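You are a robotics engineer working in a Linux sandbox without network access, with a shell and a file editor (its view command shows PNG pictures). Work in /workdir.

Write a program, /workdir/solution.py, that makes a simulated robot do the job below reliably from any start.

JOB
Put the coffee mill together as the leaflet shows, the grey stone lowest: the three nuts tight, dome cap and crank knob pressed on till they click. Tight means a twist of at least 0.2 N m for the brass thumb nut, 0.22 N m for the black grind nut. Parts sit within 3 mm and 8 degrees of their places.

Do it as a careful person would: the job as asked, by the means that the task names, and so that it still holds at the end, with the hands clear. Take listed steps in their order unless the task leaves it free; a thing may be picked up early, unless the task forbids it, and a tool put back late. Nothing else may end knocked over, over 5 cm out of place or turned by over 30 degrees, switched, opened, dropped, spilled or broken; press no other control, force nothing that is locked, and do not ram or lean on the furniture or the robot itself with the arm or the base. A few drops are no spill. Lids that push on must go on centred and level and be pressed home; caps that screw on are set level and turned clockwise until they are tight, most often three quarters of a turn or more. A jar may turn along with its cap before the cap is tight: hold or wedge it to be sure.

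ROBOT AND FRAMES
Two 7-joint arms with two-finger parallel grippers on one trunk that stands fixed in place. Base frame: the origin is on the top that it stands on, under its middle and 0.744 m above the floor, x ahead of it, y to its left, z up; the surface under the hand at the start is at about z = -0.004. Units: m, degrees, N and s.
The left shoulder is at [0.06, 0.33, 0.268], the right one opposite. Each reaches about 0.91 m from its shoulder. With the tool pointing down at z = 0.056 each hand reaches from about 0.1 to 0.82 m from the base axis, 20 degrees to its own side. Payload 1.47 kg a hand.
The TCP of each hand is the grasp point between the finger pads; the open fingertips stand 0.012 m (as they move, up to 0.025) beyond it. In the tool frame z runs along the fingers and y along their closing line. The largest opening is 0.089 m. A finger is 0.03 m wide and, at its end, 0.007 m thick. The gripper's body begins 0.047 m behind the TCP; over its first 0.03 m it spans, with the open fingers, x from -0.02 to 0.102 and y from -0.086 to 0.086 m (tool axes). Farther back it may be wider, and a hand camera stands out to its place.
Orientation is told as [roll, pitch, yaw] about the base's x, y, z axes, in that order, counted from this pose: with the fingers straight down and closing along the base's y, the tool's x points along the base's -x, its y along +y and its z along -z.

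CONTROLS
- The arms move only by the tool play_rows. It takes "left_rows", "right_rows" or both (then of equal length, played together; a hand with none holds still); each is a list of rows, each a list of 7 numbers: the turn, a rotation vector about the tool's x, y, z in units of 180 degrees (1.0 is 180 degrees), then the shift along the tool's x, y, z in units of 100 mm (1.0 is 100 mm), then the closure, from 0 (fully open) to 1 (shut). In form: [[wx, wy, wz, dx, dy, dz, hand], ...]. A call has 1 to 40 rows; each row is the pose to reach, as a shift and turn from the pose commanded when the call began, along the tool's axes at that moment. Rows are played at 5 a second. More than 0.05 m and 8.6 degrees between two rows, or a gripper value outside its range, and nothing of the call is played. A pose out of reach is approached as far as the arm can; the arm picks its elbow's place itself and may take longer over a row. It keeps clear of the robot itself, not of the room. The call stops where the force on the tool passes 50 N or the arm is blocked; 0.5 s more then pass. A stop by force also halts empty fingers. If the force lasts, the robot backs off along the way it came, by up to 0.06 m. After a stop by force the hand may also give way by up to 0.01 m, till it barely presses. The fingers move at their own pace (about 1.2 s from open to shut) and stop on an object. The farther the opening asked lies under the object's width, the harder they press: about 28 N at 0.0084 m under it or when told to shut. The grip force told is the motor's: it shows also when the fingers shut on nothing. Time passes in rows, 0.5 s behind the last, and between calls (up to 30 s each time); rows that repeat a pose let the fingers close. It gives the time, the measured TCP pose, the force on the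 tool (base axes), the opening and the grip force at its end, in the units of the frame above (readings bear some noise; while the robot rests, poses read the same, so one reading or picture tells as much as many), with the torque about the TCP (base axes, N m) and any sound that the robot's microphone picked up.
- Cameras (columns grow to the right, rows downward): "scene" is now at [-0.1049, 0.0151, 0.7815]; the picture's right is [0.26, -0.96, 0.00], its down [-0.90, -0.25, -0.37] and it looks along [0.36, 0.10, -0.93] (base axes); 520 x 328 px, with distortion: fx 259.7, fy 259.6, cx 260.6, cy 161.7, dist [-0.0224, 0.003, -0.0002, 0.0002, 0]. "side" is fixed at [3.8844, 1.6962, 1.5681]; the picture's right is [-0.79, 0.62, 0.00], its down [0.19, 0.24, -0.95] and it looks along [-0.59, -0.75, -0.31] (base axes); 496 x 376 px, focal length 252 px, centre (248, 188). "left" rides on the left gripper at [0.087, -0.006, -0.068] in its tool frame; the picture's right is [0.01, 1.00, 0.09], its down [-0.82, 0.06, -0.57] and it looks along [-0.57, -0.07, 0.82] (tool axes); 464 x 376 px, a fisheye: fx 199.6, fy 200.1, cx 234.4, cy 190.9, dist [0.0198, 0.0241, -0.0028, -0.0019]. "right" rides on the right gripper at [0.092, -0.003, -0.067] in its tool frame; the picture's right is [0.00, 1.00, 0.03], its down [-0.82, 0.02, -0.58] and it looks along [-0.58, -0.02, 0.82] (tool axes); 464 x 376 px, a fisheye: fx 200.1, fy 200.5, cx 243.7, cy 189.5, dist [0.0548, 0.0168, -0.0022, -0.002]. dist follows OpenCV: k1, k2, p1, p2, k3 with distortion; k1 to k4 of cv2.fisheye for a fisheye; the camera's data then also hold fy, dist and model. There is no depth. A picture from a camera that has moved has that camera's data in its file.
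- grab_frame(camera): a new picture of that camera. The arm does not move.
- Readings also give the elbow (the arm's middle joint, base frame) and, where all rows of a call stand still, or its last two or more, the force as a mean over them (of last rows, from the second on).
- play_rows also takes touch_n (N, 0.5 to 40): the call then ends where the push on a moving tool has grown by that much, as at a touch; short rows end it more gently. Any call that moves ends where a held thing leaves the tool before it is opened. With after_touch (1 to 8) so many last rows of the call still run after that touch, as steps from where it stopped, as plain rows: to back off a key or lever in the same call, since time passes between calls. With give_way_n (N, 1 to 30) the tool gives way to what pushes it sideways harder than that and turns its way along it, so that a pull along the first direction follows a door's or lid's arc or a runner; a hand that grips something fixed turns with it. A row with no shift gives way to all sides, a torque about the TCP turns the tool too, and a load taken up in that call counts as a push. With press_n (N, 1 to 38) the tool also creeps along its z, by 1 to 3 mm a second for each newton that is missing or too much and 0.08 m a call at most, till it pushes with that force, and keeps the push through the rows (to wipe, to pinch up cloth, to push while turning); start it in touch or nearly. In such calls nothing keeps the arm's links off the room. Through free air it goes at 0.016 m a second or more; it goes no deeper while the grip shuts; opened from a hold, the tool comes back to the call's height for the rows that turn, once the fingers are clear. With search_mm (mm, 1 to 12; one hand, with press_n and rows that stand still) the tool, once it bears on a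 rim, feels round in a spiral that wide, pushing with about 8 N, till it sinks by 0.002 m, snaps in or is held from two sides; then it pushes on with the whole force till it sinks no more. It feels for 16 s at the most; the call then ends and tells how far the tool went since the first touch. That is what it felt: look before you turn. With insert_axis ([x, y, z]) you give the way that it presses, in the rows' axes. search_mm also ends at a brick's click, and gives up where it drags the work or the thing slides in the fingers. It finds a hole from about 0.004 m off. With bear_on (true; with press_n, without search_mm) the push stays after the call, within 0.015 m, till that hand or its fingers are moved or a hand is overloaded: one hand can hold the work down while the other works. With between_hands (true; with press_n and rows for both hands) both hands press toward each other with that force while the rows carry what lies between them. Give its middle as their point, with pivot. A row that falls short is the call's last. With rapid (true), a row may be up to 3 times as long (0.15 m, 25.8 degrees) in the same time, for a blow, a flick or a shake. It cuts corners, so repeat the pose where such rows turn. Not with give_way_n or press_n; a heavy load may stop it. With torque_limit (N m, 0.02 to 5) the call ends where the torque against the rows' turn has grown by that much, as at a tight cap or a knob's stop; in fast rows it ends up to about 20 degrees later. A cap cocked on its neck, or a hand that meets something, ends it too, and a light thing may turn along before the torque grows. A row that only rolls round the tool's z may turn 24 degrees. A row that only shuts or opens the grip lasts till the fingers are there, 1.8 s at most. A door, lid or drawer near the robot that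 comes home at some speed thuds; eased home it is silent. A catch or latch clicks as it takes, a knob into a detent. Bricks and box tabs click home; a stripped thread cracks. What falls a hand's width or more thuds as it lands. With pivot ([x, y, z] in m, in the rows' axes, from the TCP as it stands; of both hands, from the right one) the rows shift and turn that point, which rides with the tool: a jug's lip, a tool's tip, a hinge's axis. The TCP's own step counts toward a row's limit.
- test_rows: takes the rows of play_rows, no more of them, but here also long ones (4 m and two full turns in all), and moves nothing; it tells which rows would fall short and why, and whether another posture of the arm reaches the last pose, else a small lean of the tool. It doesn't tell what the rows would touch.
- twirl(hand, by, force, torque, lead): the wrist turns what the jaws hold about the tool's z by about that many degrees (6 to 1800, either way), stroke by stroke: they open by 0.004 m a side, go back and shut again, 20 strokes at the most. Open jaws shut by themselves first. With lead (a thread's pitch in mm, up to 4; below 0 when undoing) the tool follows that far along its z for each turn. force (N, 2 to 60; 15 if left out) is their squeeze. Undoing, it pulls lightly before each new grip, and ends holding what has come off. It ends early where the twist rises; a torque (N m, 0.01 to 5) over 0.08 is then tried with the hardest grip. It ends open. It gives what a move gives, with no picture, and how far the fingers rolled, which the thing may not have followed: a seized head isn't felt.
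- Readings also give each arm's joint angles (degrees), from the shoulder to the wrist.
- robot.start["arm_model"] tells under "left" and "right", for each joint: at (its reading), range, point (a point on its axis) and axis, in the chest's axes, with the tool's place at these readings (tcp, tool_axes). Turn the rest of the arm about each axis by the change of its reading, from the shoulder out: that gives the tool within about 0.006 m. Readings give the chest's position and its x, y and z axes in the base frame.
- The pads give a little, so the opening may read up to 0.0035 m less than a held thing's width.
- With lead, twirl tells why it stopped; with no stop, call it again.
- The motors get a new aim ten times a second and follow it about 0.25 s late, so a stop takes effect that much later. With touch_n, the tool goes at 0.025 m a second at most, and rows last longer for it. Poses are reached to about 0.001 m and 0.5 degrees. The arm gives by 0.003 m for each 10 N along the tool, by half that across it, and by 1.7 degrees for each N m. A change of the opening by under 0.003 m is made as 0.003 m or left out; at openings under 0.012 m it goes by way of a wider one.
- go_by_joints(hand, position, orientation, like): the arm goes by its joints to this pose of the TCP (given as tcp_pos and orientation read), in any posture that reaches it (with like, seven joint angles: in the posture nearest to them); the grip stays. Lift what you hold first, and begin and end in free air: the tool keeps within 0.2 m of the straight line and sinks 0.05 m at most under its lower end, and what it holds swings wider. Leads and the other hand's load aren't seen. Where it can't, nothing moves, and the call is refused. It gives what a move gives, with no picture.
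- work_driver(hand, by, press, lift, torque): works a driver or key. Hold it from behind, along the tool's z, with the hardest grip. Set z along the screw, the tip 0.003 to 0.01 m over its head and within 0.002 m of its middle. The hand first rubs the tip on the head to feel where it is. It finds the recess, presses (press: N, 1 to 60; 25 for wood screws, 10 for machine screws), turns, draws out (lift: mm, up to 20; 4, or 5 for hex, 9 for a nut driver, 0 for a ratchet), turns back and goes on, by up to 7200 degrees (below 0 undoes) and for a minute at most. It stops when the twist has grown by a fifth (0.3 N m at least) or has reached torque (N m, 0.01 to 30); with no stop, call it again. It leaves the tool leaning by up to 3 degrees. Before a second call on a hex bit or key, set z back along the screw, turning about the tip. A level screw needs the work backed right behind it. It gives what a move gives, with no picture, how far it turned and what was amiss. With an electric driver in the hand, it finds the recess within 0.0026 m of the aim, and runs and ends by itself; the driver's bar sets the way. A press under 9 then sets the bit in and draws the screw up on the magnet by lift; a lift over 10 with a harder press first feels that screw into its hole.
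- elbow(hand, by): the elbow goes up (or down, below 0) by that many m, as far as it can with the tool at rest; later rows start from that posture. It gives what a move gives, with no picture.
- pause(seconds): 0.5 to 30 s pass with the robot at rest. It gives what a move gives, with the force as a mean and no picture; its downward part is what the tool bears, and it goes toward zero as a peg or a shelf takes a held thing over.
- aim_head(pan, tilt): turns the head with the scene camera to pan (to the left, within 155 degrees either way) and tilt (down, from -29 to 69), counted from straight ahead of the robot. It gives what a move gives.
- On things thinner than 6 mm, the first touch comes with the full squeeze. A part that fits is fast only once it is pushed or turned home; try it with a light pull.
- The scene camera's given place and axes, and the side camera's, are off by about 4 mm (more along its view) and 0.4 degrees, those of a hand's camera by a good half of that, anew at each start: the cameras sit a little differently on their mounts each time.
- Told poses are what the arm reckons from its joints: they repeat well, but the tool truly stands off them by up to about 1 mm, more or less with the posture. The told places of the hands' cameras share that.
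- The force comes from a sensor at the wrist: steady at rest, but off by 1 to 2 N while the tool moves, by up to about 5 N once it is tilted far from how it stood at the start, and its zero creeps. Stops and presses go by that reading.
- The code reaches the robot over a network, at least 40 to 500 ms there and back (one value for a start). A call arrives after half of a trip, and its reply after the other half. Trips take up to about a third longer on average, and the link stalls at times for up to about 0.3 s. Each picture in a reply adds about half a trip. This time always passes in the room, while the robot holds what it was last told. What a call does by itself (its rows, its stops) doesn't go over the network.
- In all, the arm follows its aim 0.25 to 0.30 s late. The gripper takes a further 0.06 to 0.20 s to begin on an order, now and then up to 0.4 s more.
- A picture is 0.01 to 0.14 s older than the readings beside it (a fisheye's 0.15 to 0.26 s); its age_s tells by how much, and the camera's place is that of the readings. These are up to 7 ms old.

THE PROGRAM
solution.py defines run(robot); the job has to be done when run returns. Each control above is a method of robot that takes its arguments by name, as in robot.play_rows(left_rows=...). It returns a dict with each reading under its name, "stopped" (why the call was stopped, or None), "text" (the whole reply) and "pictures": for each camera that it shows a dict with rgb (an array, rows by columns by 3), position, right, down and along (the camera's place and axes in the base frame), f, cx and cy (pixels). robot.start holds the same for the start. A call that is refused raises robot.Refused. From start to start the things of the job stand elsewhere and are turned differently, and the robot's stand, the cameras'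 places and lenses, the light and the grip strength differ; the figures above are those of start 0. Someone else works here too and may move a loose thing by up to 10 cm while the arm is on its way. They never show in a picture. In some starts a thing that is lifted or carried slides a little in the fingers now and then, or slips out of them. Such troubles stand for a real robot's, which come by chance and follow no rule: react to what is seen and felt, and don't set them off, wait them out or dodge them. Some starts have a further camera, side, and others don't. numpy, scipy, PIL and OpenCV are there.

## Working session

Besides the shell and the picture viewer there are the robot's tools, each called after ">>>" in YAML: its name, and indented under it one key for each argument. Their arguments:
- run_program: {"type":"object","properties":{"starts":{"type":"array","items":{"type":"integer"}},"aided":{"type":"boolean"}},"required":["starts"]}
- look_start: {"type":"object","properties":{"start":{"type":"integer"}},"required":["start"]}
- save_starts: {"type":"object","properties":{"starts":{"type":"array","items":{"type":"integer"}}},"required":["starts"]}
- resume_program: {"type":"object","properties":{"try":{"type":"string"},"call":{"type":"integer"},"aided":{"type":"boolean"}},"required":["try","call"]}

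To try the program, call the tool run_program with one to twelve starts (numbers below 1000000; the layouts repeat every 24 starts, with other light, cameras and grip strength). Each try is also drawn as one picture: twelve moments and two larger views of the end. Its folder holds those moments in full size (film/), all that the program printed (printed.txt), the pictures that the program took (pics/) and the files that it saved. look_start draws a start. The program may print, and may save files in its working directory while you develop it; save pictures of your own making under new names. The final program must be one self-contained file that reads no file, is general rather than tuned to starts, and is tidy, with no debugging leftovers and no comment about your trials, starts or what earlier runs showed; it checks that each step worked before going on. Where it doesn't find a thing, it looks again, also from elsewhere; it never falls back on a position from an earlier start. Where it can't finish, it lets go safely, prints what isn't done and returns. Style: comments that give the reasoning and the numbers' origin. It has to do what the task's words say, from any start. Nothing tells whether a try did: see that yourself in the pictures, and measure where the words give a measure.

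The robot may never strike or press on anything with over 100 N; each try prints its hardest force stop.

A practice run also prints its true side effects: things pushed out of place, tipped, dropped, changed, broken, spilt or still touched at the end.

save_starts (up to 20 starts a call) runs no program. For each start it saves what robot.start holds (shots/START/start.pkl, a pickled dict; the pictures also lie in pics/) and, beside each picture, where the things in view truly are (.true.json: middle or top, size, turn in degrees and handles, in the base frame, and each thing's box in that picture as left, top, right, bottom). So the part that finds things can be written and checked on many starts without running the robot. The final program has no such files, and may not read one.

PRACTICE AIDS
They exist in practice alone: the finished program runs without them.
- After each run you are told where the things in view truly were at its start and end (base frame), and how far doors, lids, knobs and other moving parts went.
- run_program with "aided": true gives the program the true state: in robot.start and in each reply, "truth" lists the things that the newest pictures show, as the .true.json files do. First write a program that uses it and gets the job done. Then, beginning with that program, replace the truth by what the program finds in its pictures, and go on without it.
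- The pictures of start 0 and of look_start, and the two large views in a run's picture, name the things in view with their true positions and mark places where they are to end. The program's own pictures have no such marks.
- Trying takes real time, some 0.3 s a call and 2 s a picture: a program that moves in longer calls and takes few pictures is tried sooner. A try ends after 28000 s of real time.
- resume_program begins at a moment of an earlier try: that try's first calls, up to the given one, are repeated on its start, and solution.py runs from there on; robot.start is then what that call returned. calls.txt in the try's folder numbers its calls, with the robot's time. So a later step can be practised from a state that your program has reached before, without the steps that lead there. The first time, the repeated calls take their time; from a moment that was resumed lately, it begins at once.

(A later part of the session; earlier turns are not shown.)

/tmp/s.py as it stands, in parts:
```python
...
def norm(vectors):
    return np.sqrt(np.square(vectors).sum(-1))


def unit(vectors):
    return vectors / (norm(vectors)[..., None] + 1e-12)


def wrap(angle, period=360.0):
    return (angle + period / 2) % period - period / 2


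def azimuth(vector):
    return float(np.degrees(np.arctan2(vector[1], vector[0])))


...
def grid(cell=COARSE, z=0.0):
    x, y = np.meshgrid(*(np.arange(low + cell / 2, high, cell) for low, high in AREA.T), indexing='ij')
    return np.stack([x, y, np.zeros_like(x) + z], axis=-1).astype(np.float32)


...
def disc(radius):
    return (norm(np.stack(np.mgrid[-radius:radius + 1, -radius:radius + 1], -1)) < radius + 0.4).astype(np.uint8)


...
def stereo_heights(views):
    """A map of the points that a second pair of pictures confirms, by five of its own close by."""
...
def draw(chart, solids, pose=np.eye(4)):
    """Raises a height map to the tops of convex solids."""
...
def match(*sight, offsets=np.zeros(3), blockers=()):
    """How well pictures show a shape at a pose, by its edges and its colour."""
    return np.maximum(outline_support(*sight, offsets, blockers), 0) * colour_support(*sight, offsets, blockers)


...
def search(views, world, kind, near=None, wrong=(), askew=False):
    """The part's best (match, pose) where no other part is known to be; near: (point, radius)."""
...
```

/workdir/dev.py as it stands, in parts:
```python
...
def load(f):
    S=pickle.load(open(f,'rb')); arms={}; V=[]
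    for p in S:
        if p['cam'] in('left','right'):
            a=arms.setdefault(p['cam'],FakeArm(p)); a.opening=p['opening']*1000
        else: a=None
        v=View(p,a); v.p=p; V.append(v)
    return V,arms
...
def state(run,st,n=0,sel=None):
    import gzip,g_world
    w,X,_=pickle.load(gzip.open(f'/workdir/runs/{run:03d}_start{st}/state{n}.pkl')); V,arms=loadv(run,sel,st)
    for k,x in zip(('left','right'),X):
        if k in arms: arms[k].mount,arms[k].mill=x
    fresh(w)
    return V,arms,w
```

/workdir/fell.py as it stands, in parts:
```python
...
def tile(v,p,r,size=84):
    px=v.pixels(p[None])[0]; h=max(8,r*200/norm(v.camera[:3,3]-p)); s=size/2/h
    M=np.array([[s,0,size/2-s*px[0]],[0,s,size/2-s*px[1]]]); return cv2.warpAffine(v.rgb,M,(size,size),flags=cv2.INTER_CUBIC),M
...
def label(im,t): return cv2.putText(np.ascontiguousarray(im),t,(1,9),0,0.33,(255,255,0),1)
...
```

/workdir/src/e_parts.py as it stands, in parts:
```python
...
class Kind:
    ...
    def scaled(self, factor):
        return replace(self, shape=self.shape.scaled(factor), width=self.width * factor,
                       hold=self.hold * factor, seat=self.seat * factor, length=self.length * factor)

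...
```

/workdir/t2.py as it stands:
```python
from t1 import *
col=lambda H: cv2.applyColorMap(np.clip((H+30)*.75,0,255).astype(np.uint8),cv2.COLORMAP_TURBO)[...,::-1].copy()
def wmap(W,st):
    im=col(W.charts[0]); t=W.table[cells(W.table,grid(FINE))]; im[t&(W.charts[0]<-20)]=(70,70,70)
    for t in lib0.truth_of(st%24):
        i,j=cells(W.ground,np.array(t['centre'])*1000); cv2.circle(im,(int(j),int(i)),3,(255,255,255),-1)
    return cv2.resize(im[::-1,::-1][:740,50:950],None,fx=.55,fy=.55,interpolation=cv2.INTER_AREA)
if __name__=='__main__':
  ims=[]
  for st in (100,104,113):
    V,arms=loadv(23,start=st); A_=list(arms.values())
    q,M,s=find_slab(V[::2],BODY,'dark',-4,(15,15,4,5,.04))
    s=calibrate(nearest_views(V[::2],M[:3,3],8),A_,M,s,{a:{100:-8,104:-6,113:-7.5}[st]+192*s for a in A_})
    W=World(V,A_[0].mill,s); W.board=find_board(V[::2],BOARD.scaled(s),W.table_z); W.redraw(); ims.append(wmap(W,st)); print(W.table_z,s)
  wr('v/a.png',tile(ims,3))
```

View /workdir/v/a.png

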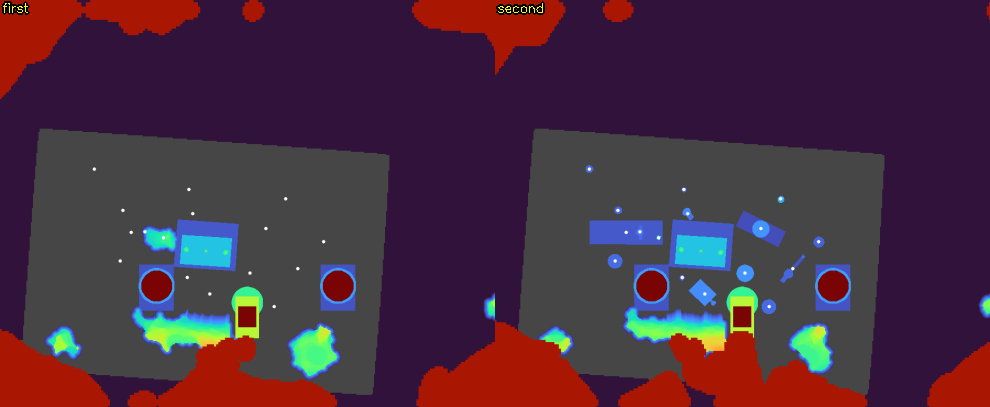

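```bash
cd /workdir && python crop.py 37:256:sleeve:52,53 37:240:sleeve:114,115,131,135,136,137,138,139; cat src/e_parts.py | sed -n 1,140p; sed -n 1,140p src/c_view.py
```

```text
from d_arm import *  # DEV

# ----------------------------------------------------------------------------
# The mill and its parts. Sizes were measured in close pictures; all of them share
# one scale factor, which is found anew on the mill's body.
# ----------------------------------------------------------------------------

# The mill's frame: on the table under the spindle, x to the right and y to the back
# as seen from the drawer's side.
PLATE, DECK, BOSS_TOP, PILLAR_TOP, STUD_TOP, SPINDLE_TOP = 8, 60, 76, 96.3, 113.6, 192
STUD_X, FRONT = 68, -49.5


def on_front(half_width, z0, z1):
    return np.array([[-half_width, FRONT, z0], [half_width, FRONT, z0],
                     [half_width, FRONT, z1], [-half_width, FRONT, z1]])


BODY = Shape(
    [(box(-105, 105, -100, 60, 0, PLATE), 'dark'), (box(-84.8, 84.8, FRONT, -FRONT, PLATE, DECK), 'dark'),
     (box(-5.5, 5.5, -5.5, 5.5, DECK, BOSS_TOP), None), (rod(2.5, BOSS_TOP, SPINDLE_TOP), None)]
    + [(rod(7.9, DECK, PILLAR_TOP, x), None) for x in (STUD_X, -STUD_X)]
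    + [(rod(2.2, PILLAR_TOP, STUD_TOP, x), None) for x in (STUD_X, -STUD_X)],
    [(on_front(55.6, 44.9, 57.4), None), (on_front(29.3, PLATE, 44.8), None)]
    + [(ring(2.9, 9.7, x, y), None) for x in (96, -96) for y in (48, -88)], spacing=4)

# Its peg counts as a mark only, since the sleeve may stand over it.
BOARD = Shape([(box(-125, 125, -40, 40, 0, 8), 'wood'), (box(-54, -46, -24, 24, 8, 16), 'wood')],
              [(ring(2.3, 26, -100), None)], spacing=6)
ON_BOARD = {'sleeve': -100, 'washer': -50}  # the peg and the rib are meant for these, so they are sought there first


def flat(outline):
    """The same mark, facing down."""
    return outline[::-1]


def bored(solids, hole, height, spacing=2.0):
    """A shape with a hole through it, given by its outline at z = 0."""
    return Shape(solids, [(hole + UP * height, None), (flat(hole), None)], spacing)


def drawer_knob(points):
    return apply(shift(z=19) @ turn(x=90), points)


@dataclass(eq=False)
class Kind:
    """A sort of part. Its frame is at its foot, on the axis that it is mounted by."""
    name: str
    shape: Shape
    width: float  # between the fingers
    hold: float  # the fingertips' height above its foot
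    seat: float  # its foot's height in the finished mill
    period: float = 0  # the turn about z after which it looks the same; 0 for a round part
    rests: tuple = (0,)  # the angles about its y at which it can lie still, the usual one first
    sides: tuple = tuple(range(0, 360, 15))  # where the hand's camera may be
    tilts: tuple = (0,)  # of the hand while mounting it; the spindle is longer than the fingers
    short: float = 0  # how far above its seat it is let go, to be screwed or pressed down, or to fall
    length: float = 0  # between the fingers along its y, where that is not its width

    @property
    def height(self):
        return self.shape.points[:, 2].max()

    def scaled(self, factor):
        return replace(self, shape=self.shape.scaled(factor), width=self.width * factor,
                       hold=self.hold * factor, seat=self.seat * factor, length=self.length * factor)

    def span(self, hold):
        """Its size between the fingers, for the tool's pose in its frame."""
        return (self.width, self.length or self.width, self.height)[np.abs(hold[:3, 1]).argmax()]

    def period_at(self, rest):
        """On its side, a part with like ends looks the same after half a turn."""
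        return self.period if rest % 180 == 0 else 360 if 180 in self.rests else 180

    def resting(self, rest, lean=np.eye(4)):
        """Its pose when it lies with its middle over the origin of a level surface."""
        pose = lean @ turn(y=rest) @ shift(z=-self.height / 2)
        return shift(z=-apply(pose, self.shape.points)[:, 2].min()) @ pose


@dataclass(eq=False)
class Part:
    kind: Kind
    pose: np.ndarray = None  # None while it is not known where the part lies
    last_seen: np.ndarray = None  # where to look for it first
    hard_to_see: bool = False  # it did not show from its grasp, but from other sides it was still there
    screwed: float = 0  # how far it has been turned on its thread

    @property
    def middle(self):
        return apply(self.pose, UP * self.kind.height / 2)

    def settle(self, height):
        """Lets it come to rest on a level surface."""
        yaw = azimuth(self.pose[:3, 1]) - 90
        self.pose = shift(*self.middle[:2], height) @ turn(z=yaw) @ self.kind.resting(self.rest)

    @property
    def rest(self):
        lean = np.copysign(lean_of(self.pose), -self.pose[2, 0])
        return min(self.kind.rests, key=lambda rest: (abs(abs(rest) - abs(lean)), abs(rest - lean)))


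SQUARE_HOLE, ROUND_HOLE = square(12.6, 0), ring(3.1, 0)
DRAWER_HALF, DRAWER_KNOB, CRANK_PIN, PIN_TOP = 38.3, 58.3, 76, 21

THUMB_NUT = Kind('thumb nut', bored([(rod(12.2, 5, 15), 'brass'), (rod(8, 0, 5), None)], ROUND_HOLE, 15),
                 width=24.8, hold=5, seat=98.5, rests=(0, 90, 180), short=5.5)

# In the leaflet's order.
KINDS = (
    Kind('drawer', Shape([(box(-28.2, 28.2, -DRAWER_HALF, DRAWER_HALF, 0, 33), 'wood'),
                          (drawer_knob(rod(3.5, DRAWER_HALF, 48)), None),
                          (drawer_knob(lathe((3.5, 46.5), (8, 50), (8, 55), (4, DRAWER_KNOB))), 'brass')],
                         [(rectangle(-24.3, 24.3, -34.4, 34.4, 33), 'wood')], 3),
         width=56.4, length=2 * DRAWER_HALF, hold=12, seat=PLATE, period=360,
         rests=(0, 90, -90, 180), sides=(90, 270), tilts=(0, -25)),
    Kind('grey stone', bored([(rod(24.1, 0, 16), 'grey')], SQUARE_HOLE, 16),
         width=48.2, hold=4, seat=DECK, period=90, tilts=(33,)),
    Kind('sleeve', bored([(box(-5.6, 5.6, -5.6, 5.6, 0, 77), 'steel')], ROUND_HOLE, 77),
         width=11.5, hold=57, seat=BOSS_TOP, period=90, rests=(0, 90), sides=(0, 90, 180, 270)),
    Kind('white stone', bored([(rod(24.1, 0, 16), 'white')], SQUARE_HOLE, 16),
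         width=48.2, hold=4, seat=BOSS_TOP, period=90, tilts=(33,)),
    Kind('casing', Shape([(rod(28.6, 0, 36), 'brass')], [(ring(24.9, 36), None)]),
         width=57.2, hold=20, seat=DECK, rests=(0, 90), tilts=(33,)),
    Kind('hopper', Shape([(box(-80.2, 80.2, -28.5, 28.5, 0, 2.5), 'copper'),
                          (lathe((20, 2.5), (25.3, 19), (28.2, 36)), 'copper')],
                         [(ring(26.3, 36), None)] + [(ring(3.9, 2.5, x), None) for x in (STUD_X, -STUD_X)]),
         width=55.2, hold=29, seat=96, period=180, sides=tuple(range(0, 360, 36)), tilts=(33,)),  # ten flats
    THUMB_NUT,
    THUMB_NUT,
    Kind('worm', bored([(rod(10.6, 0, 48), 'steel')], SQUARE_HOLE, 48),
         width=21.2, hold=41, seat=92, period=90, rests=(0, 90)),
    Kind('crank', bored([(rod(15.1, 0, 14), 'brass'), (box(-35.9, -12, -7.3, 7.3, 0, 12), 'brass'),
                         (box(12, 83, -5.1, 5.1, 0, 6.5), 'brass'),
                         (rod(2.8, 6.5, PIN_TOP, x=CRANK_PIN), None)], SQUARE_HOLE, 14),
         width=30.2, hold=2, seat=140, period=360, sides=(0, 180)),
from b_shape import *  # DEV

# ----------------------------------------------------------------------------
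# Pictures, and fitting shapes to their edges
# ----------------------------------------------------------------------------

FULL_OPENING = 88.8

# View.colour of the table, and its mean and spread on each material, measured against the white gripper.
TABLE_TINT = np.array([-0.28, 0.0])
TINTS = {
    'black': ((-0.02, -0.02, -1.0), (0.12, 0.09, 0.4)),
    'brass': ((0.03, -0.55, 0.0), (0.11, 0.2, 0.7)),
    'lit brass': ((0.05, -0.48, 0.6), (0.11, 0.2, 0.22)),
    'copper': ((0.4, -0.48, 0.1), (0.17, 0.2, 0.45)),
    'dark': ((0.35, -0.2, -0.95), (0.2, 0.17, 0.4)),
    'grey': ((-0.02, 0.03, -0.4), (0.09, 0.07, 0.3)),
    'red': ((0.75, -0.08, -0.35), (0.28, 0.12, 0.35)),
    'steel': ((0.0, -0.01, 0.5), (0.1, 0.1, 0.3)),
    'white': ((0.0, -0.01, 0.5), (0.08, 0.08, 0.4)),
    'wood': ((0.37, -0.42, -0.5), (0.18, 0.22, 0.6)),
}


def fingertip(opening):
    """How far the fingertips stand beyond the TCP. The fingers swing on 55 mm
    links, which gives the stated 12 mm when open and 25 mm at the most."""
    return np.sqrt(55 ** 2 - (opening / 2 - 9) ** 2) - 29.9


def gripper_solids(opening):
    """The palm and the fingers in the tool frame, measured with the other hand's camera."""
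    finger = (np.r_[rectangle(-15, 15, 0, 7, 0), rectangle(-15, 15, 0, 13, -12),
                    rectangle(-15, 15, 0, 15, -42)],
              np.r_[rectangle(-15, 15, 4, 15, -35), box(-15, 15, 4, 42, -75, -58)])
    palm = np.r_[rectangle(-20, 20, -48, 48, -46), rectangle(-27, 27, -55, 55, -52),
                 rectangle(-35, 35, -55, 55, -110)]
    return [palm] + [(solid + [0, opening / 2, fingertip(opening)]) * [1, sign, 1]
                     for solid in finger for sign in (1, -1)]


def sample(image, pixels, how=cv2.INTER_LINEAR):
    """The image's values at pixel places of any array shape."""
    flat = np.clip(pixels.reshape(-1, 2), -9, 9999).astype(np.float32)
    padded = np.zeros((len(flat) // 256 + 1, 256, 2), np.float32)
    padded.reshape(-1, 2)[:len(flat)] = flat
    values = cv2.remap(image, padded, None, how).reshape((-1,) + image.shape[2:])
    return values[:len(flat)].reshape(pixels.shape[:-1] + image.shape[2:])


def camera_pose(picture):
    """The camera's told pose: x to the picture's right, y down and z along its view."""
    pose = shift(*np.array(picture['position']) * 1000)
    axes = np.array([picture['right'], picture['down'], picture['along']], float).T
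    pose[:3, :3] = Rotation.from_matrix(axes).as_matrix()
    return pose


class View:
    """One picture of a hand's camera. It follows the arm's `mount`, so a later
    calibration of the mount corrects earlier pictures too."""

    def __init__(self, picture, arm):
        self.arm, self.opening = arm, arm.opening
        self.told = camera_pose(picture)
        self.focal = np.array([picture['f'], picture['fy']])
        self.centre = np.array([picture['cx'], picture['cy']])
        self.distortion = np.array(picture['dist'][:4])
        self.rgb = np.asarray(picture['rgb'], np.uint8)

    @property
    def tool(self):
        return self.told @ inverse(self.arm.told_mount)

    @property
    def camera(self):
        return self.tool @ self.arm.mount

    def project(self, points):
        """Pixels of points that are given in the camera's frame, by OpenCV's fisheye model.
        What lies over 80 degrees off the axis is put far outside the picture."""
        across = np.hypot(points[..., 0], points[..., 1]) + 1e-9
        angle = np.arctan2(across, points[..., 2])
        radius = np.where(angle < 1.4, angle * np.polyval([*self.distortion[::-1], 1], angle ** 2), 9.0)
        return points[..., :2] * (radius / across)[..., None] * self.focal + self.centre

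    def pixels(self, points):
        """Pixels of points that are given in the base frame."""
        return self.project(apply(inverse(self.camera), points))

    def slides(self, point, offsets):
        """How far what is about a point moves in the picture when it moves by each of the offsets."""
        return (self.pixels(point + offsets) - self.pixels(point))[..., None, :]

    def blank(self, mask, points):
        """Clears the mask where the picture shows a convex solid, given in the camera's frame."""
        share = np.linspace(0, 1, 5)[:, None, None, None]  # the lens bends its edges
        dense = (points[:, None] * share + points[None] * (1 - share)).reshape(-1, 3)
        dense = dense[dense[:, 2] > 0.18 * norm(dense)]
        if len(dense):
            cv2.fillConvexPoly(mask, cv2.convexHull(self.project(dense).round().astype(np.int32)), 0)

    @cached_property
    def valid(self):
        """1 where the picture shows neither the lens's black rim nor the own gripper."""
        rows, columns = np.indices(self.rgb.shape[:2])
        radius = np.hypot(columns - self.centre[0], rows - self.centre[1]).astype(int)
        lit = ndimage.mean(self.rgb.max(2) > 30, radius, np.arange(radius.max()))
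        valid = (radius <= np.flatnonzero(lit > 0.2).max(initial=0) - 3).astype(np.uint8)
        for solid in gripper_solids(self.opening):
            self.blank(valid, apply(inverse(self.arm.mount), solid))
        return cv2.erode(valid, np.ones((5, 5), np.uint8), borderValue=0)

    @cached_property
    def _colours(self):
        """Per pixel (ln red/green, ln blue/green, ln brightness), and how much it looks like
        the table top. Each picture has its own cast and exposure; the table gives both."""
        logs = np.log(cv2.GaussianBlur(self.rgb.astype(np.float32), (0, 0), 0.7) + 10)
        colour = logs @ np.array([[1, -1, 0], [0, -1, 1], [0.4, 0.5, 0.1]], np.float32).T
        # Of all that lies between the arms' far reaches, the table is the bluest green.
        line = np.tan(np.linspace(-1, 1, 60))
        rays = np.stack(np.meshgrid(line, line, 1.0), axis=-1).reshape(-1, 3) @ self.told[:3, :3].T
        ground = self.told[:3, 3] + rays * self.told[2, 3] / np.maximum(-rays[:, 2:], 0.01)
        pixels = self.pixels(ground[(np.abs(ground[:, :2] - [300, 0]) < [400, 800]).all(1)])
        seen = np.r_[sample(colour, pixels[self.free(pixels)]), [[*TABLE_TINT, 4.6]]]
        seen = seen[seen[:, 2] > np.percentile(seen[:, 2], 70) - 0.8]
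        blueness = 0.4 * seen[:, 1] - seen[:, 0]
        table = np.median(seen[blueness >= np.percentile(blueness, 90) - 0.12], axis=0)
        colour += np.float32([*TABLE_TINT, 0] - table)
        # 1 at the table's own tint and beyond, 0 at grey; other hues and deep shade count less.
        tint = TABLE_TINT / (TABLE_TINT @ TABLE_TINT)
        along, aside = colour[..., :2] @ tint, np.abs(colour[..., :2] @ [tint[1], -tint[0]])
        likeness = np.clip((along - 0.3) / 0.35, 0, 1) * np.clip((0.75 - aside) / 0.3, 0, 1)
        return colour, (likeness * np.clip((colour[..., 2] + 1.5) / 0.4, 0, 1)).astype(np.float32)

    @property
    def colour(self):
        return self._colours[0]

    @property
```

View /workdir/v/a.png

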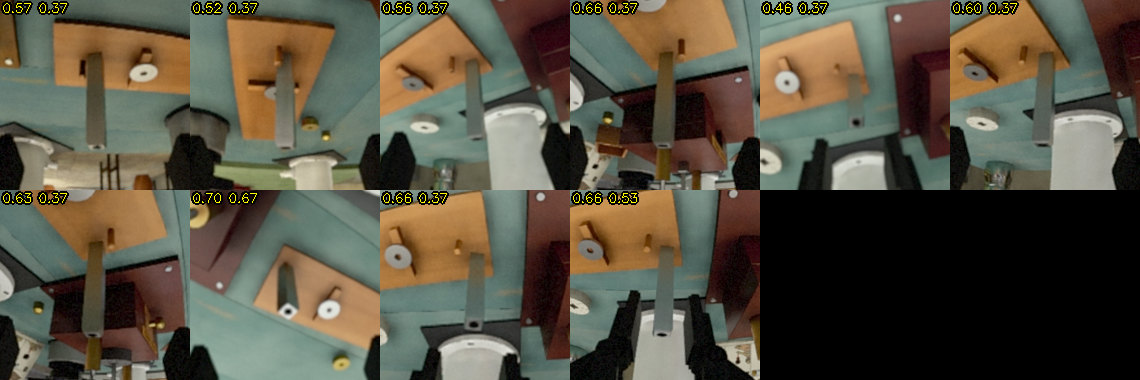

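```bash
cd /workdir && cat > st1.py <<'E'
import re,glob,sys,numpy as np,collections
D=collections.defaultdict(lambda:([],[]))
for f in sorted(glob.glob('runs/0*/log.txt')):
    if int(f[5:8])<int(sys.argv[2]): continue
    for l in open(f):
        m=re.match(sys.argv[1]+r' ([a-z ]+) ([\d.]+) \[.*?\] err\[(.*?)\].*lean (\d+)/(\d+)',l)
        if m:
            e=np.linalg.norm([float(x) for x in m[3].split()]); D[m[1]][int(e>6)].append((float(m[2]),int(m[4])))
for k,(t,f) in D.items():
    print(k,len(t),'true low',[x for x,_ in sorted(t)[:9]],'| false',len(f),[f'{x}/{l}' for x,l in sorted(f)[::-1][:9]])
E
python st1.py close 31
```

```text
grey stone 99 true low [0.34, 0.36, 0.38, 0.39, 0.42, 0.42, 0.43, 0.44, 0.45] | false 5 ['0.15/0', '0.11/0', '0.06/0', '0.0/0', '0.0/0']
knob 178 true low [0.16, 0.27, 0.27, 0.27, 0.28, 0.28, 0.29, 0.29, 0.3] | false 6 ['0.13/78', '0.1/78', '0.1/78', '0.1/78', '0.07/0', '0.02/78']
cap 61 true low [0.29, 0.31, 0.32, 0.35, 0.35, 0.35, 0.35, 0.36, 0.37] | false 1 ['0.21/90']
sleeve 148 true low [0.11, 0.17, 0.17, 0.18, 0.18, 0.18, 0.18, 0.19, 0.19] | false 24 ['0.6/90', '0.44/90', '0.44/90', '0.41/90', '0.4/90', '0.37/90', '0.36/90', '0.36/90', '0.35/90']
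drawer 114 true low [0.2, 0.37, 0.43, 0.44, 0.45, 0.45, 0.46, 0.46, 0.47] | false 15 ['0.63/0', '0.62/0', '0.11/0', '0.1/0', '0.09/90', '0.09/0', '0.09/0', '0.09/0', '0.08/0']
white stone 63 true low [0.38, 0.45, 0.46, 0.5, 0.5, 0.5, 0.51, 0.51, 0.52] | false 6 ['0.28/0', '0.08/0', '0.08/0', '0.08/0', '0.0/0', '0.0/0']
casing 67 true low [0.21, 0.25, 0.32, 0.33, 0.34, 0.35, 0.35, 0.35, 0.35] | false 1 ['0.03/0']
hopper 56 true low [0.27, 0.3, 0.36, 0.36, 0.37, 0.39, 0.4, 0.41, 0.41] | false 7 ['0.31/0', '0.18/0', '0.18/0', '0.17/0', '0.16/0', '0.07/0', '0.01/0']
thumb nut 173 true low [0.02, 0.02, 0.02, 0.02, 0.02, 0.02, 0.02, 0.05, 0.05] | false 21 ['0.34/90', '0.16/90', '0.15/0', '0.15/0', '0.13/0', '0.12/180', '0.11/90', '0.11/90', '0.1/88']
worm 99 true low [0.31, 0.33, 0.34, 0.36, 0.36, 0.36, 0.38, 0.39, 0.4] | false 3 ['0.25/90', '0.13/93', '0.13/2']
crank 64 true low [0.13, 0.19, 0.22, 0.37, 0.4, 0.4, 0.4, 0.41, 0.42] | false 2 ['0.3/0', '0.23/0']
washer 49 true low [0.43, 0.46, 0.51, 0.56, 0.59, 0.59, 0.63, 0.67, 0.68] | false 1 ['0.33/0']
spacer 53 true low [0.24, 0.28, 0.3, 0.3, 0.3, 0.33, 0.34, 0.34, 0.35] | false 3 ['0.18/0', '0.07/90', '0.03/90']
grind nut 58 true low [0.27, 0.41, 0.42, 0.47, 0.48, 0.5, 0.51, 0.51, 0.51] | false 1 ['0.0/0']
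```

```bash
cd /workdir && grep -H "^close sleeve" runs/03[1-7]*/log.txt | python -c "
import sys,re,numpy as np
for l in sys.stdin:
    m=re.search(r'err\[(.*?)\]',l)
    if m and np.linalg.norm([float(x) for x in m[1].split()])>6: print(l[5:17],l[32:].strip()[:110])
" | head -30; sed -n 140,175p src/e_parts.py; grep -n "sleeve" runs/037_start256/log.txt | sed -n 20,75p | grep -v "view " | cut -c1-130
```

```text
033_start161 sleeve 0.21 [ 634. -202.   -2.] err[ 399.11 -276.2   -43.18] yaw 10 lean 90/0
033_start161 sleeve 0.36 [731. -91.  -2.] err[ 496.19 -164.66  -43.18] yaw 6 lean 90/0
033_start167 sleeve 0.29 [606. 231.   0.] err[167.9  309.67 -19.54] yaw -11 lean 90/115
034_start185 sleeve 0.44 [ 721. -105.   -2.] err[ 486.07 -179.1   -43.04] yaw 4 lean 90/0
036_start217 sleeve 0.06 [257.  41.   9.] err[ 59.72 -19.54   7.17] yaw 44 lean 90/90
036_start217 sleeve 0.09 [251.  45.   9.] err[ 54.3  -16.4    7.17] yaw -23 lean 90/90
036_start217 sleeve 0.17 [  1. 315.   1.] err[-195.55  254.2    -0.79] yaw 22 lean 90/90
037_start251 sleeve 0.44 [795. 816.   3.] err[470.42 766.69 -43.16] yaw 44 lean 90/0
037_start256 sleeve 0.12 [760. -57.   1.] err[ 549.76 -125.81  -43.38] yaw -26 lean 90/0
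037_start256 sleeve 0.41 [751. -68.   1.] err[ 540.83 -136.53  -43.38] yaw -28 lean 90/0
037_start256 sleeve 0.27 [799.  11.   1.] err[588.63 -57.86 -43.38] yaw 3 lean 90/0
037_start256 sleeve 0.27 [811.  -6.   1.] err[601.13 -74.68 -43.38] yaw -25 lean 90/0
037_start256 sleeve 0.40 [ 578. -242.    1.] err[ 368.3  -310.86  -43.38] yaw -26 lean 90/0
037_start256 sleeve 0.37 [ 578. -242.    1.] err[ 368.24 -310.95  -43.38] yaw -26 lean 90/0
037_start256 sleeve 0.14 [770. -45.  35.] err[ 560.05 -114.45   -8.56] yaw -28 lean 0/0
037_start256 sleeve 0.31 [797.   8.   1.] err[587.45 -61.45 -43.38] yaw 2 lean 90/0
037_start256 sleeve 0.26 [  41. -275.    1.] err[-169.22 -344.25  -43.38] yaw 37 lean 90/0
037_start256 sleeve 0.18 [765. -52.   1.] err[ 554.61 -121.11  -43.38] yaw -25 lean 90/0
037_start256 sleeve 0.21 [   8. -324.    1.] err[-201.91 -392.61  -43.38] yaw 16 lean 90/0
037_start259 sleeve 0.12 [297.   4.   9.] err[59.07  2.47  0.76] yaw -5 lean 90/99
037_start259 sleeve 0.13 [297.   5.   9.] err[59.12  2.64  0.76] yaw -6 lean 90/99
037_start259 sleeve 0.36 [247.  -3.   9.] err[ 9.19 -4.76  0.76] yaw -24 lean 90/99
037_start259 sleeve 0.60 [248.  -3.   9.] err[ 9.6  -5.03  0.76] yaw -29 lean 90/99
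037_start259 sleeve 0.35 [ 439. -127.    1.] err[ 6.    0.93 -1.35] yaw 1 lean 90/90
         width=30.2, hold=2, seat=140, period=360, sides=(0, 180)),
    # Held, the thin washer would wedge on the thread's start, 11 mm above its seat; let go, it slides past that.
    Kind('washer', Shape([(rod(12, 0, 3), 'steel')], [(ring(3.1, 3), None)], 2),
         width=24, hold=-3, seat=154, tilts=(0, 15, -15, 25, -25), short=17),
    Kind('spacer', bored([(rod(8, 0, 12), 'red')], ROUND_HOLE, 12),
         width=16, hold=2, seat=157, rests=(0, 90)),
    Kind('grind nut', bored([(rod(17.6, 3.5, 13), 'black'), (rod(8, 0, 3.5), None)], ROUND_HOLE, 13),
         width=35.8, hold=2, seat=168.5, rests=(0, 90, 180), short=5),
    Kind('cap', Shape([(lathe((7.9, 0), (7.9, 11.6), (4.3, 16)), 'brass')], [(flat(ROUND_HOLE), None)], 2),
         width=16, hold=3, seat=182.4, rests=(0, 90, 180), short=2),
    Kind('knob', Shape([(rod(8.5, 0, 18), 'dark'), (lathe((8.5, 18), (14, 28), (14, 33), (8, 38)), 'dark')],
                       [(flat(ROUND_HOLE), None)], 2),
         width=28, hold=20, seat=144.5, rests=(78, 0, 180), short=1),
)
657:guess sleeve 0.43 [210.  69.  44.] err[-0.27  0.48 -0.1 ] yaw 3 lean 0/0
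668:close sleeve 0.19 [209.  69.  44.] err[-0.68 -0.05 -0.1 ] yaw -2 lean 0/0
670:guess sleeve 0.22 [762. -55.  35.] err[ 551.53 -124.07   -8.56] yaw -30 lean 0/0
677:close sleeve 0.41 [751. -68.   1.] err[ 540.83 -136.53  -43.38] yaw -28 lean 90/0
679:TROUBLE confirm sleeve Trouble('no hand can bring it to its place')
732:guess sleeve 0.44 [210.  69.  44.] err[-0.12  0.46 -0.1 ] yaw -4 lean 0/0
743:close sleeve 0.19 [209.  69.  44.] err[-0.59 -0.27 -0.1 ] yaw -2 lean 0/0
745:guess sleeve 0.17 [817.  -1.   1.] err[606.72 -70.32 -43.38] yaw -33 lean 90/0
746:close sleeve 0.27 [799.  11.   1.] err[588.63 -57.86 -43.38] yaw 3 lean 90/0
748:TROUBLE confirm sleeve Trouble('no hand can bring it to its place')
```

```bash
cd /workdir && cat > t31.py <<'E'
# cache raw stereo heights for one run per layout (and extras)
from t2 import *
from j_job import *
import glob,os,pickle
L_={}
for d in sorted(glob.glob('runs/03[1-7]_start*')):
    if os.path.exists(d+'/state0.pkl') and os.path.exists(d+'/views.pkl'):
        run,st=int(d[5:8]),int(d.split('start')[1]); L_[st%24]=(run,st)
print(sorted(L_.items()))
H={}
for k,(run,st) in sorted(L_.items()):
    V,arms,w=state(run,st,0,range(36)); t=time.time(); H[run,st]=stereo_heights(V[:36])
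print(time.time()-t)
pickle.dump(H,open('raw.pkl','wb'))
ims=[label(cv2.resize(col(h)[::-1,::-1][130:375,50:450],None,fx=.8,fy=.8,interpolation=cv2.INTER_AREA),str(k[1]%24)) for k,h in H.items()]
wr('v/a.png',tile(ims,4))
E
python t31.py
```

```text
[(0, (37, 240)), (1, (36, 217)), (2, (37, 242)), (3, (35, 195)), (4, (35, 196)), (5, (36, 221)), (6, (36, 222)), (7, (35, 199)), (8, (35, 200)), (9, (35, 201)), (10, (36, 226)), (11, (37, 251)), (12, (37, 252)), (13, (34, 181)), (14, (37, 254)), (15, (32, 159)), (16, (37, 256)), (17, (35, 209)), (18, (34, 186)), (19, (37, 259)), (20, (34, 188)), (21, (37, 261)), (22, (34, 190)), (23, (34, 191))]
4.6939942836761475
```

View /workdir/v/a.png

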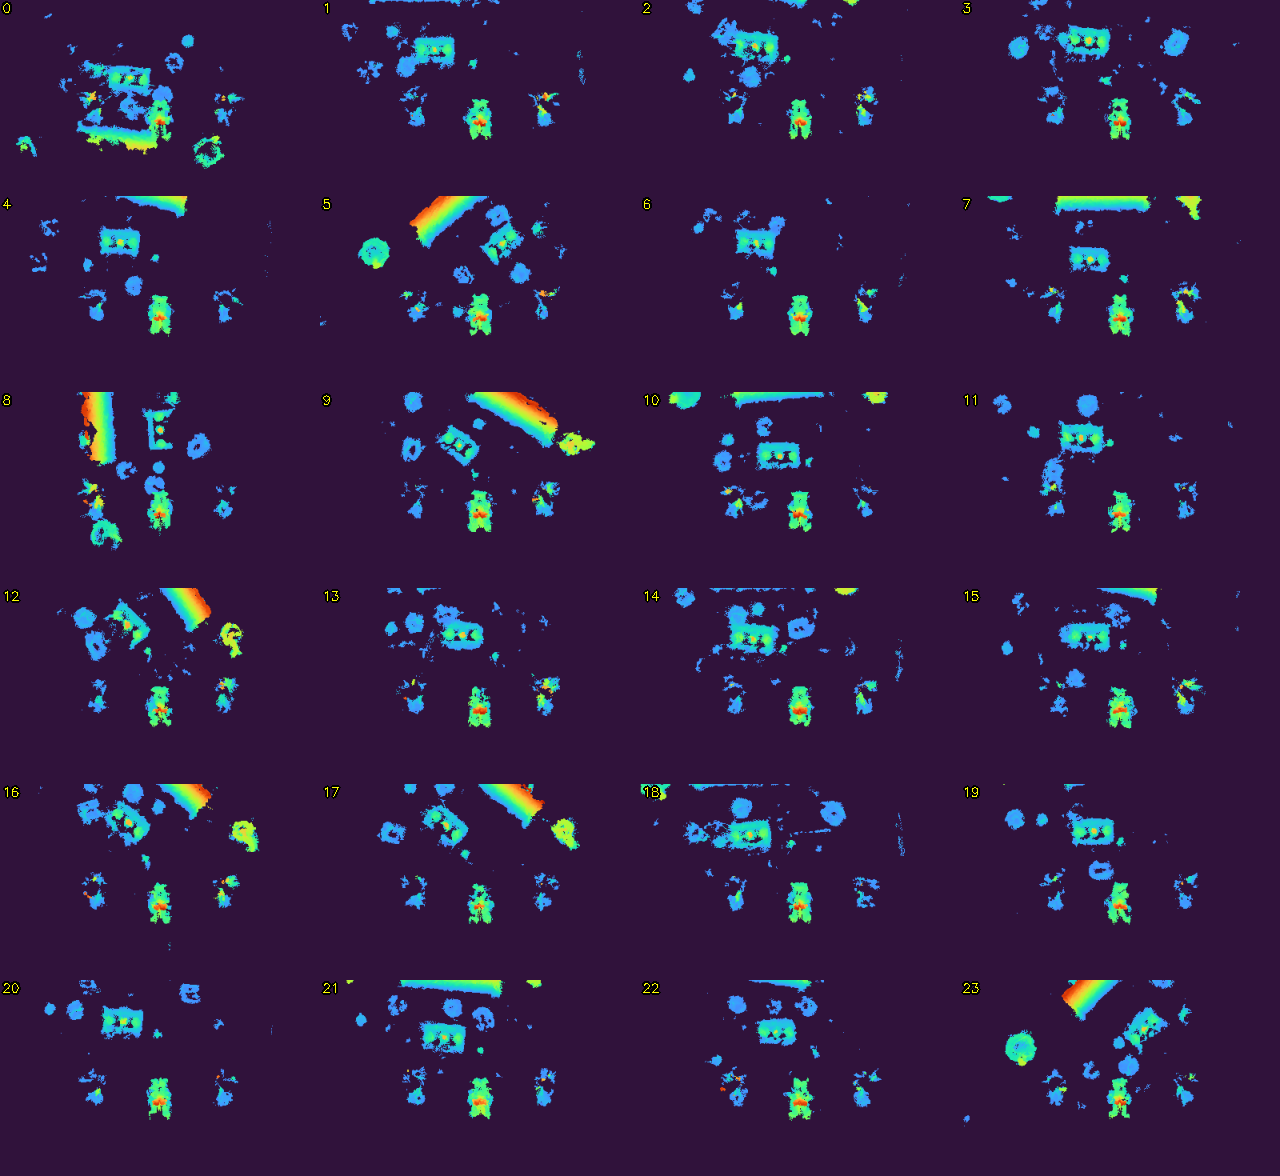

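```bash
cd /workdir && cat > t32.py <<'E'
from t2 import *
from j_job import *
import pickle
H=pickle.load(open('raw.pkl','rb'))
for (run,st),heights in H.items():
    V,arms,w=state(run,st,0,[]); self=w; heights=heights.copy()
    known = draw(draw(np.full_like(heights, self.NOTHING), ROBOT), BODY.scaled(self.scale).corners, self.mill)
    heights[cv2.dilate(known, disc(6)) > 30] = self.NOTHING
    x, y, _ = grid().T
    heights[(np.hypot(x - 60, np.abs(y) - 330).T < 155) & (heights > 130)] = self.NOTHING
    heights = cv2.morphologyEx(heights, cv2.MORPH_CLOSE, disc(2))
    slopes = np.stack(np.gradient(cv2.GaussianBlur(heights, (0, 0), 1.5), COARSE), axis=-1)
    leaflet = ndimage.binary_opening((heights > 50) & (np.abs(norm(slopes) - 1.8) < 0.8), disc(5))
    downhill, rim = -unit(slopes[leaflet].sum(0)), ndimage.binary_dilation(leaflet, disc(12))
    along=-grid()[...,:2]@downhill; across=grid()[...,:2]@[downhill[1],-downhill[0]]
    plane=1.73*along; plane+=np.median((heights-plane)[leaflet])
    on=rim&(heights>55)&(abs(heights-plane)<30)
    co=np.linalg.lstsq(np.c_[along[on],across[on],np.ones(on.sum())],heights[on],rcond=None)[0]
    print(st%24,leaflet.sum(),ndimage.label(leaflet)[1],'width %.0f top %.0f'%(np.ptp(across[on]),np.percentile(heights[on],99.5)),co[:2].round(2),'scale %.2f'%w.scale,'rel yaw %.1f'%wrap(azimuth(np.r_[-downhill,0])-azimuth(w.mill[:3,1])))
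E
python t32.py
```

```text
0 342 1 width 198 top 188 [1.54 0.03] scale 1.06 rel yaw -0.4
1 2592 1 width 476 top 249 [1.62 0.  ] scale 0.99 rel yaw 0.1
2 2285 2 width 482 top 254 [ 1.58 -0.01] scale 1.08 rel yaw -4.1
3 2550 1 width 482 top 263 [1.58 0.01] scale 1.03 rel yaw 3.5
4 2914 1 width 481 top 260 [ 1.56 -0.  ] scale 0.99 rel yaw -11.7
5 2336 1 width 452 top 256 [ 1.6  -0.01] scale 0.96 rel yaw -4.2
6 2684 1 width 512 top 257 [ 1.6  -0.01] scale 0.95 rel yaw 6.2
7 2989 1 width 480 top 267 [1.62 0.03] scale 0.93 rel yaw 3.4
8 2601 1 width 491 top 264 [1.59 0.02] scale 1.04 rel yaw -1.6
9 2860 1 width 505 top 272 [ 1.64 -0.01] scale 0.96 rel yaw 10.1
10 2676 1 width 468 top 254 [1.61 0.02] scale 1.03 rel yaw 6.4
11 2186 2 width 494 top 268 [ 1.57 -0.02] scale 1.06 rel yaw 2.9
12 2767 1 width 452 top 258 [ 1.62 -0.01] scale 1.06 rel yaw -10.4
13 2054 3 width 473 top 258 [1.57 0.01] scale 1.00 rel yaw 11.9
14 2910 2 width 559 top 287 [ 1.57 -0.01] scale 1.08 rel yaw 6.0
15 2381 1 width 509 top 271 [1.6  0.01] scale 1.00 rel yaw -12.7
16 3044 1 width 499 top 266 [ 1.59 -0.01] scale 1.06 rel yaw -2.9
17 2937 1 width 496 top 273 [ 1.63 -0.01] scale 1.05 rel yaw 3.3
18 2383 2 width 495 top 276 [ 1.58 -0.01] scale 1.04 rel yaw -2.1
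19 2709 2 width 527 top 265 [ 1.59 -0.01] scale 1.01 rel yaw 5.8
20 3012 1 width 542 top 269 [1.57 0.02] scale 1.00 rel yaw -0.7
21 3412 1 width 522 top 285 [ 1.61 -0.01] scale 1.06 rel yaw -0.5
22 2925 1 width 494 top 263 [ 1.6  -0.01] scale 0.93 rel yaw -8.3
23 2993 1 width 481 top 267 [1.63 0.  ] scale 1.00 rel yaw -3.0
```

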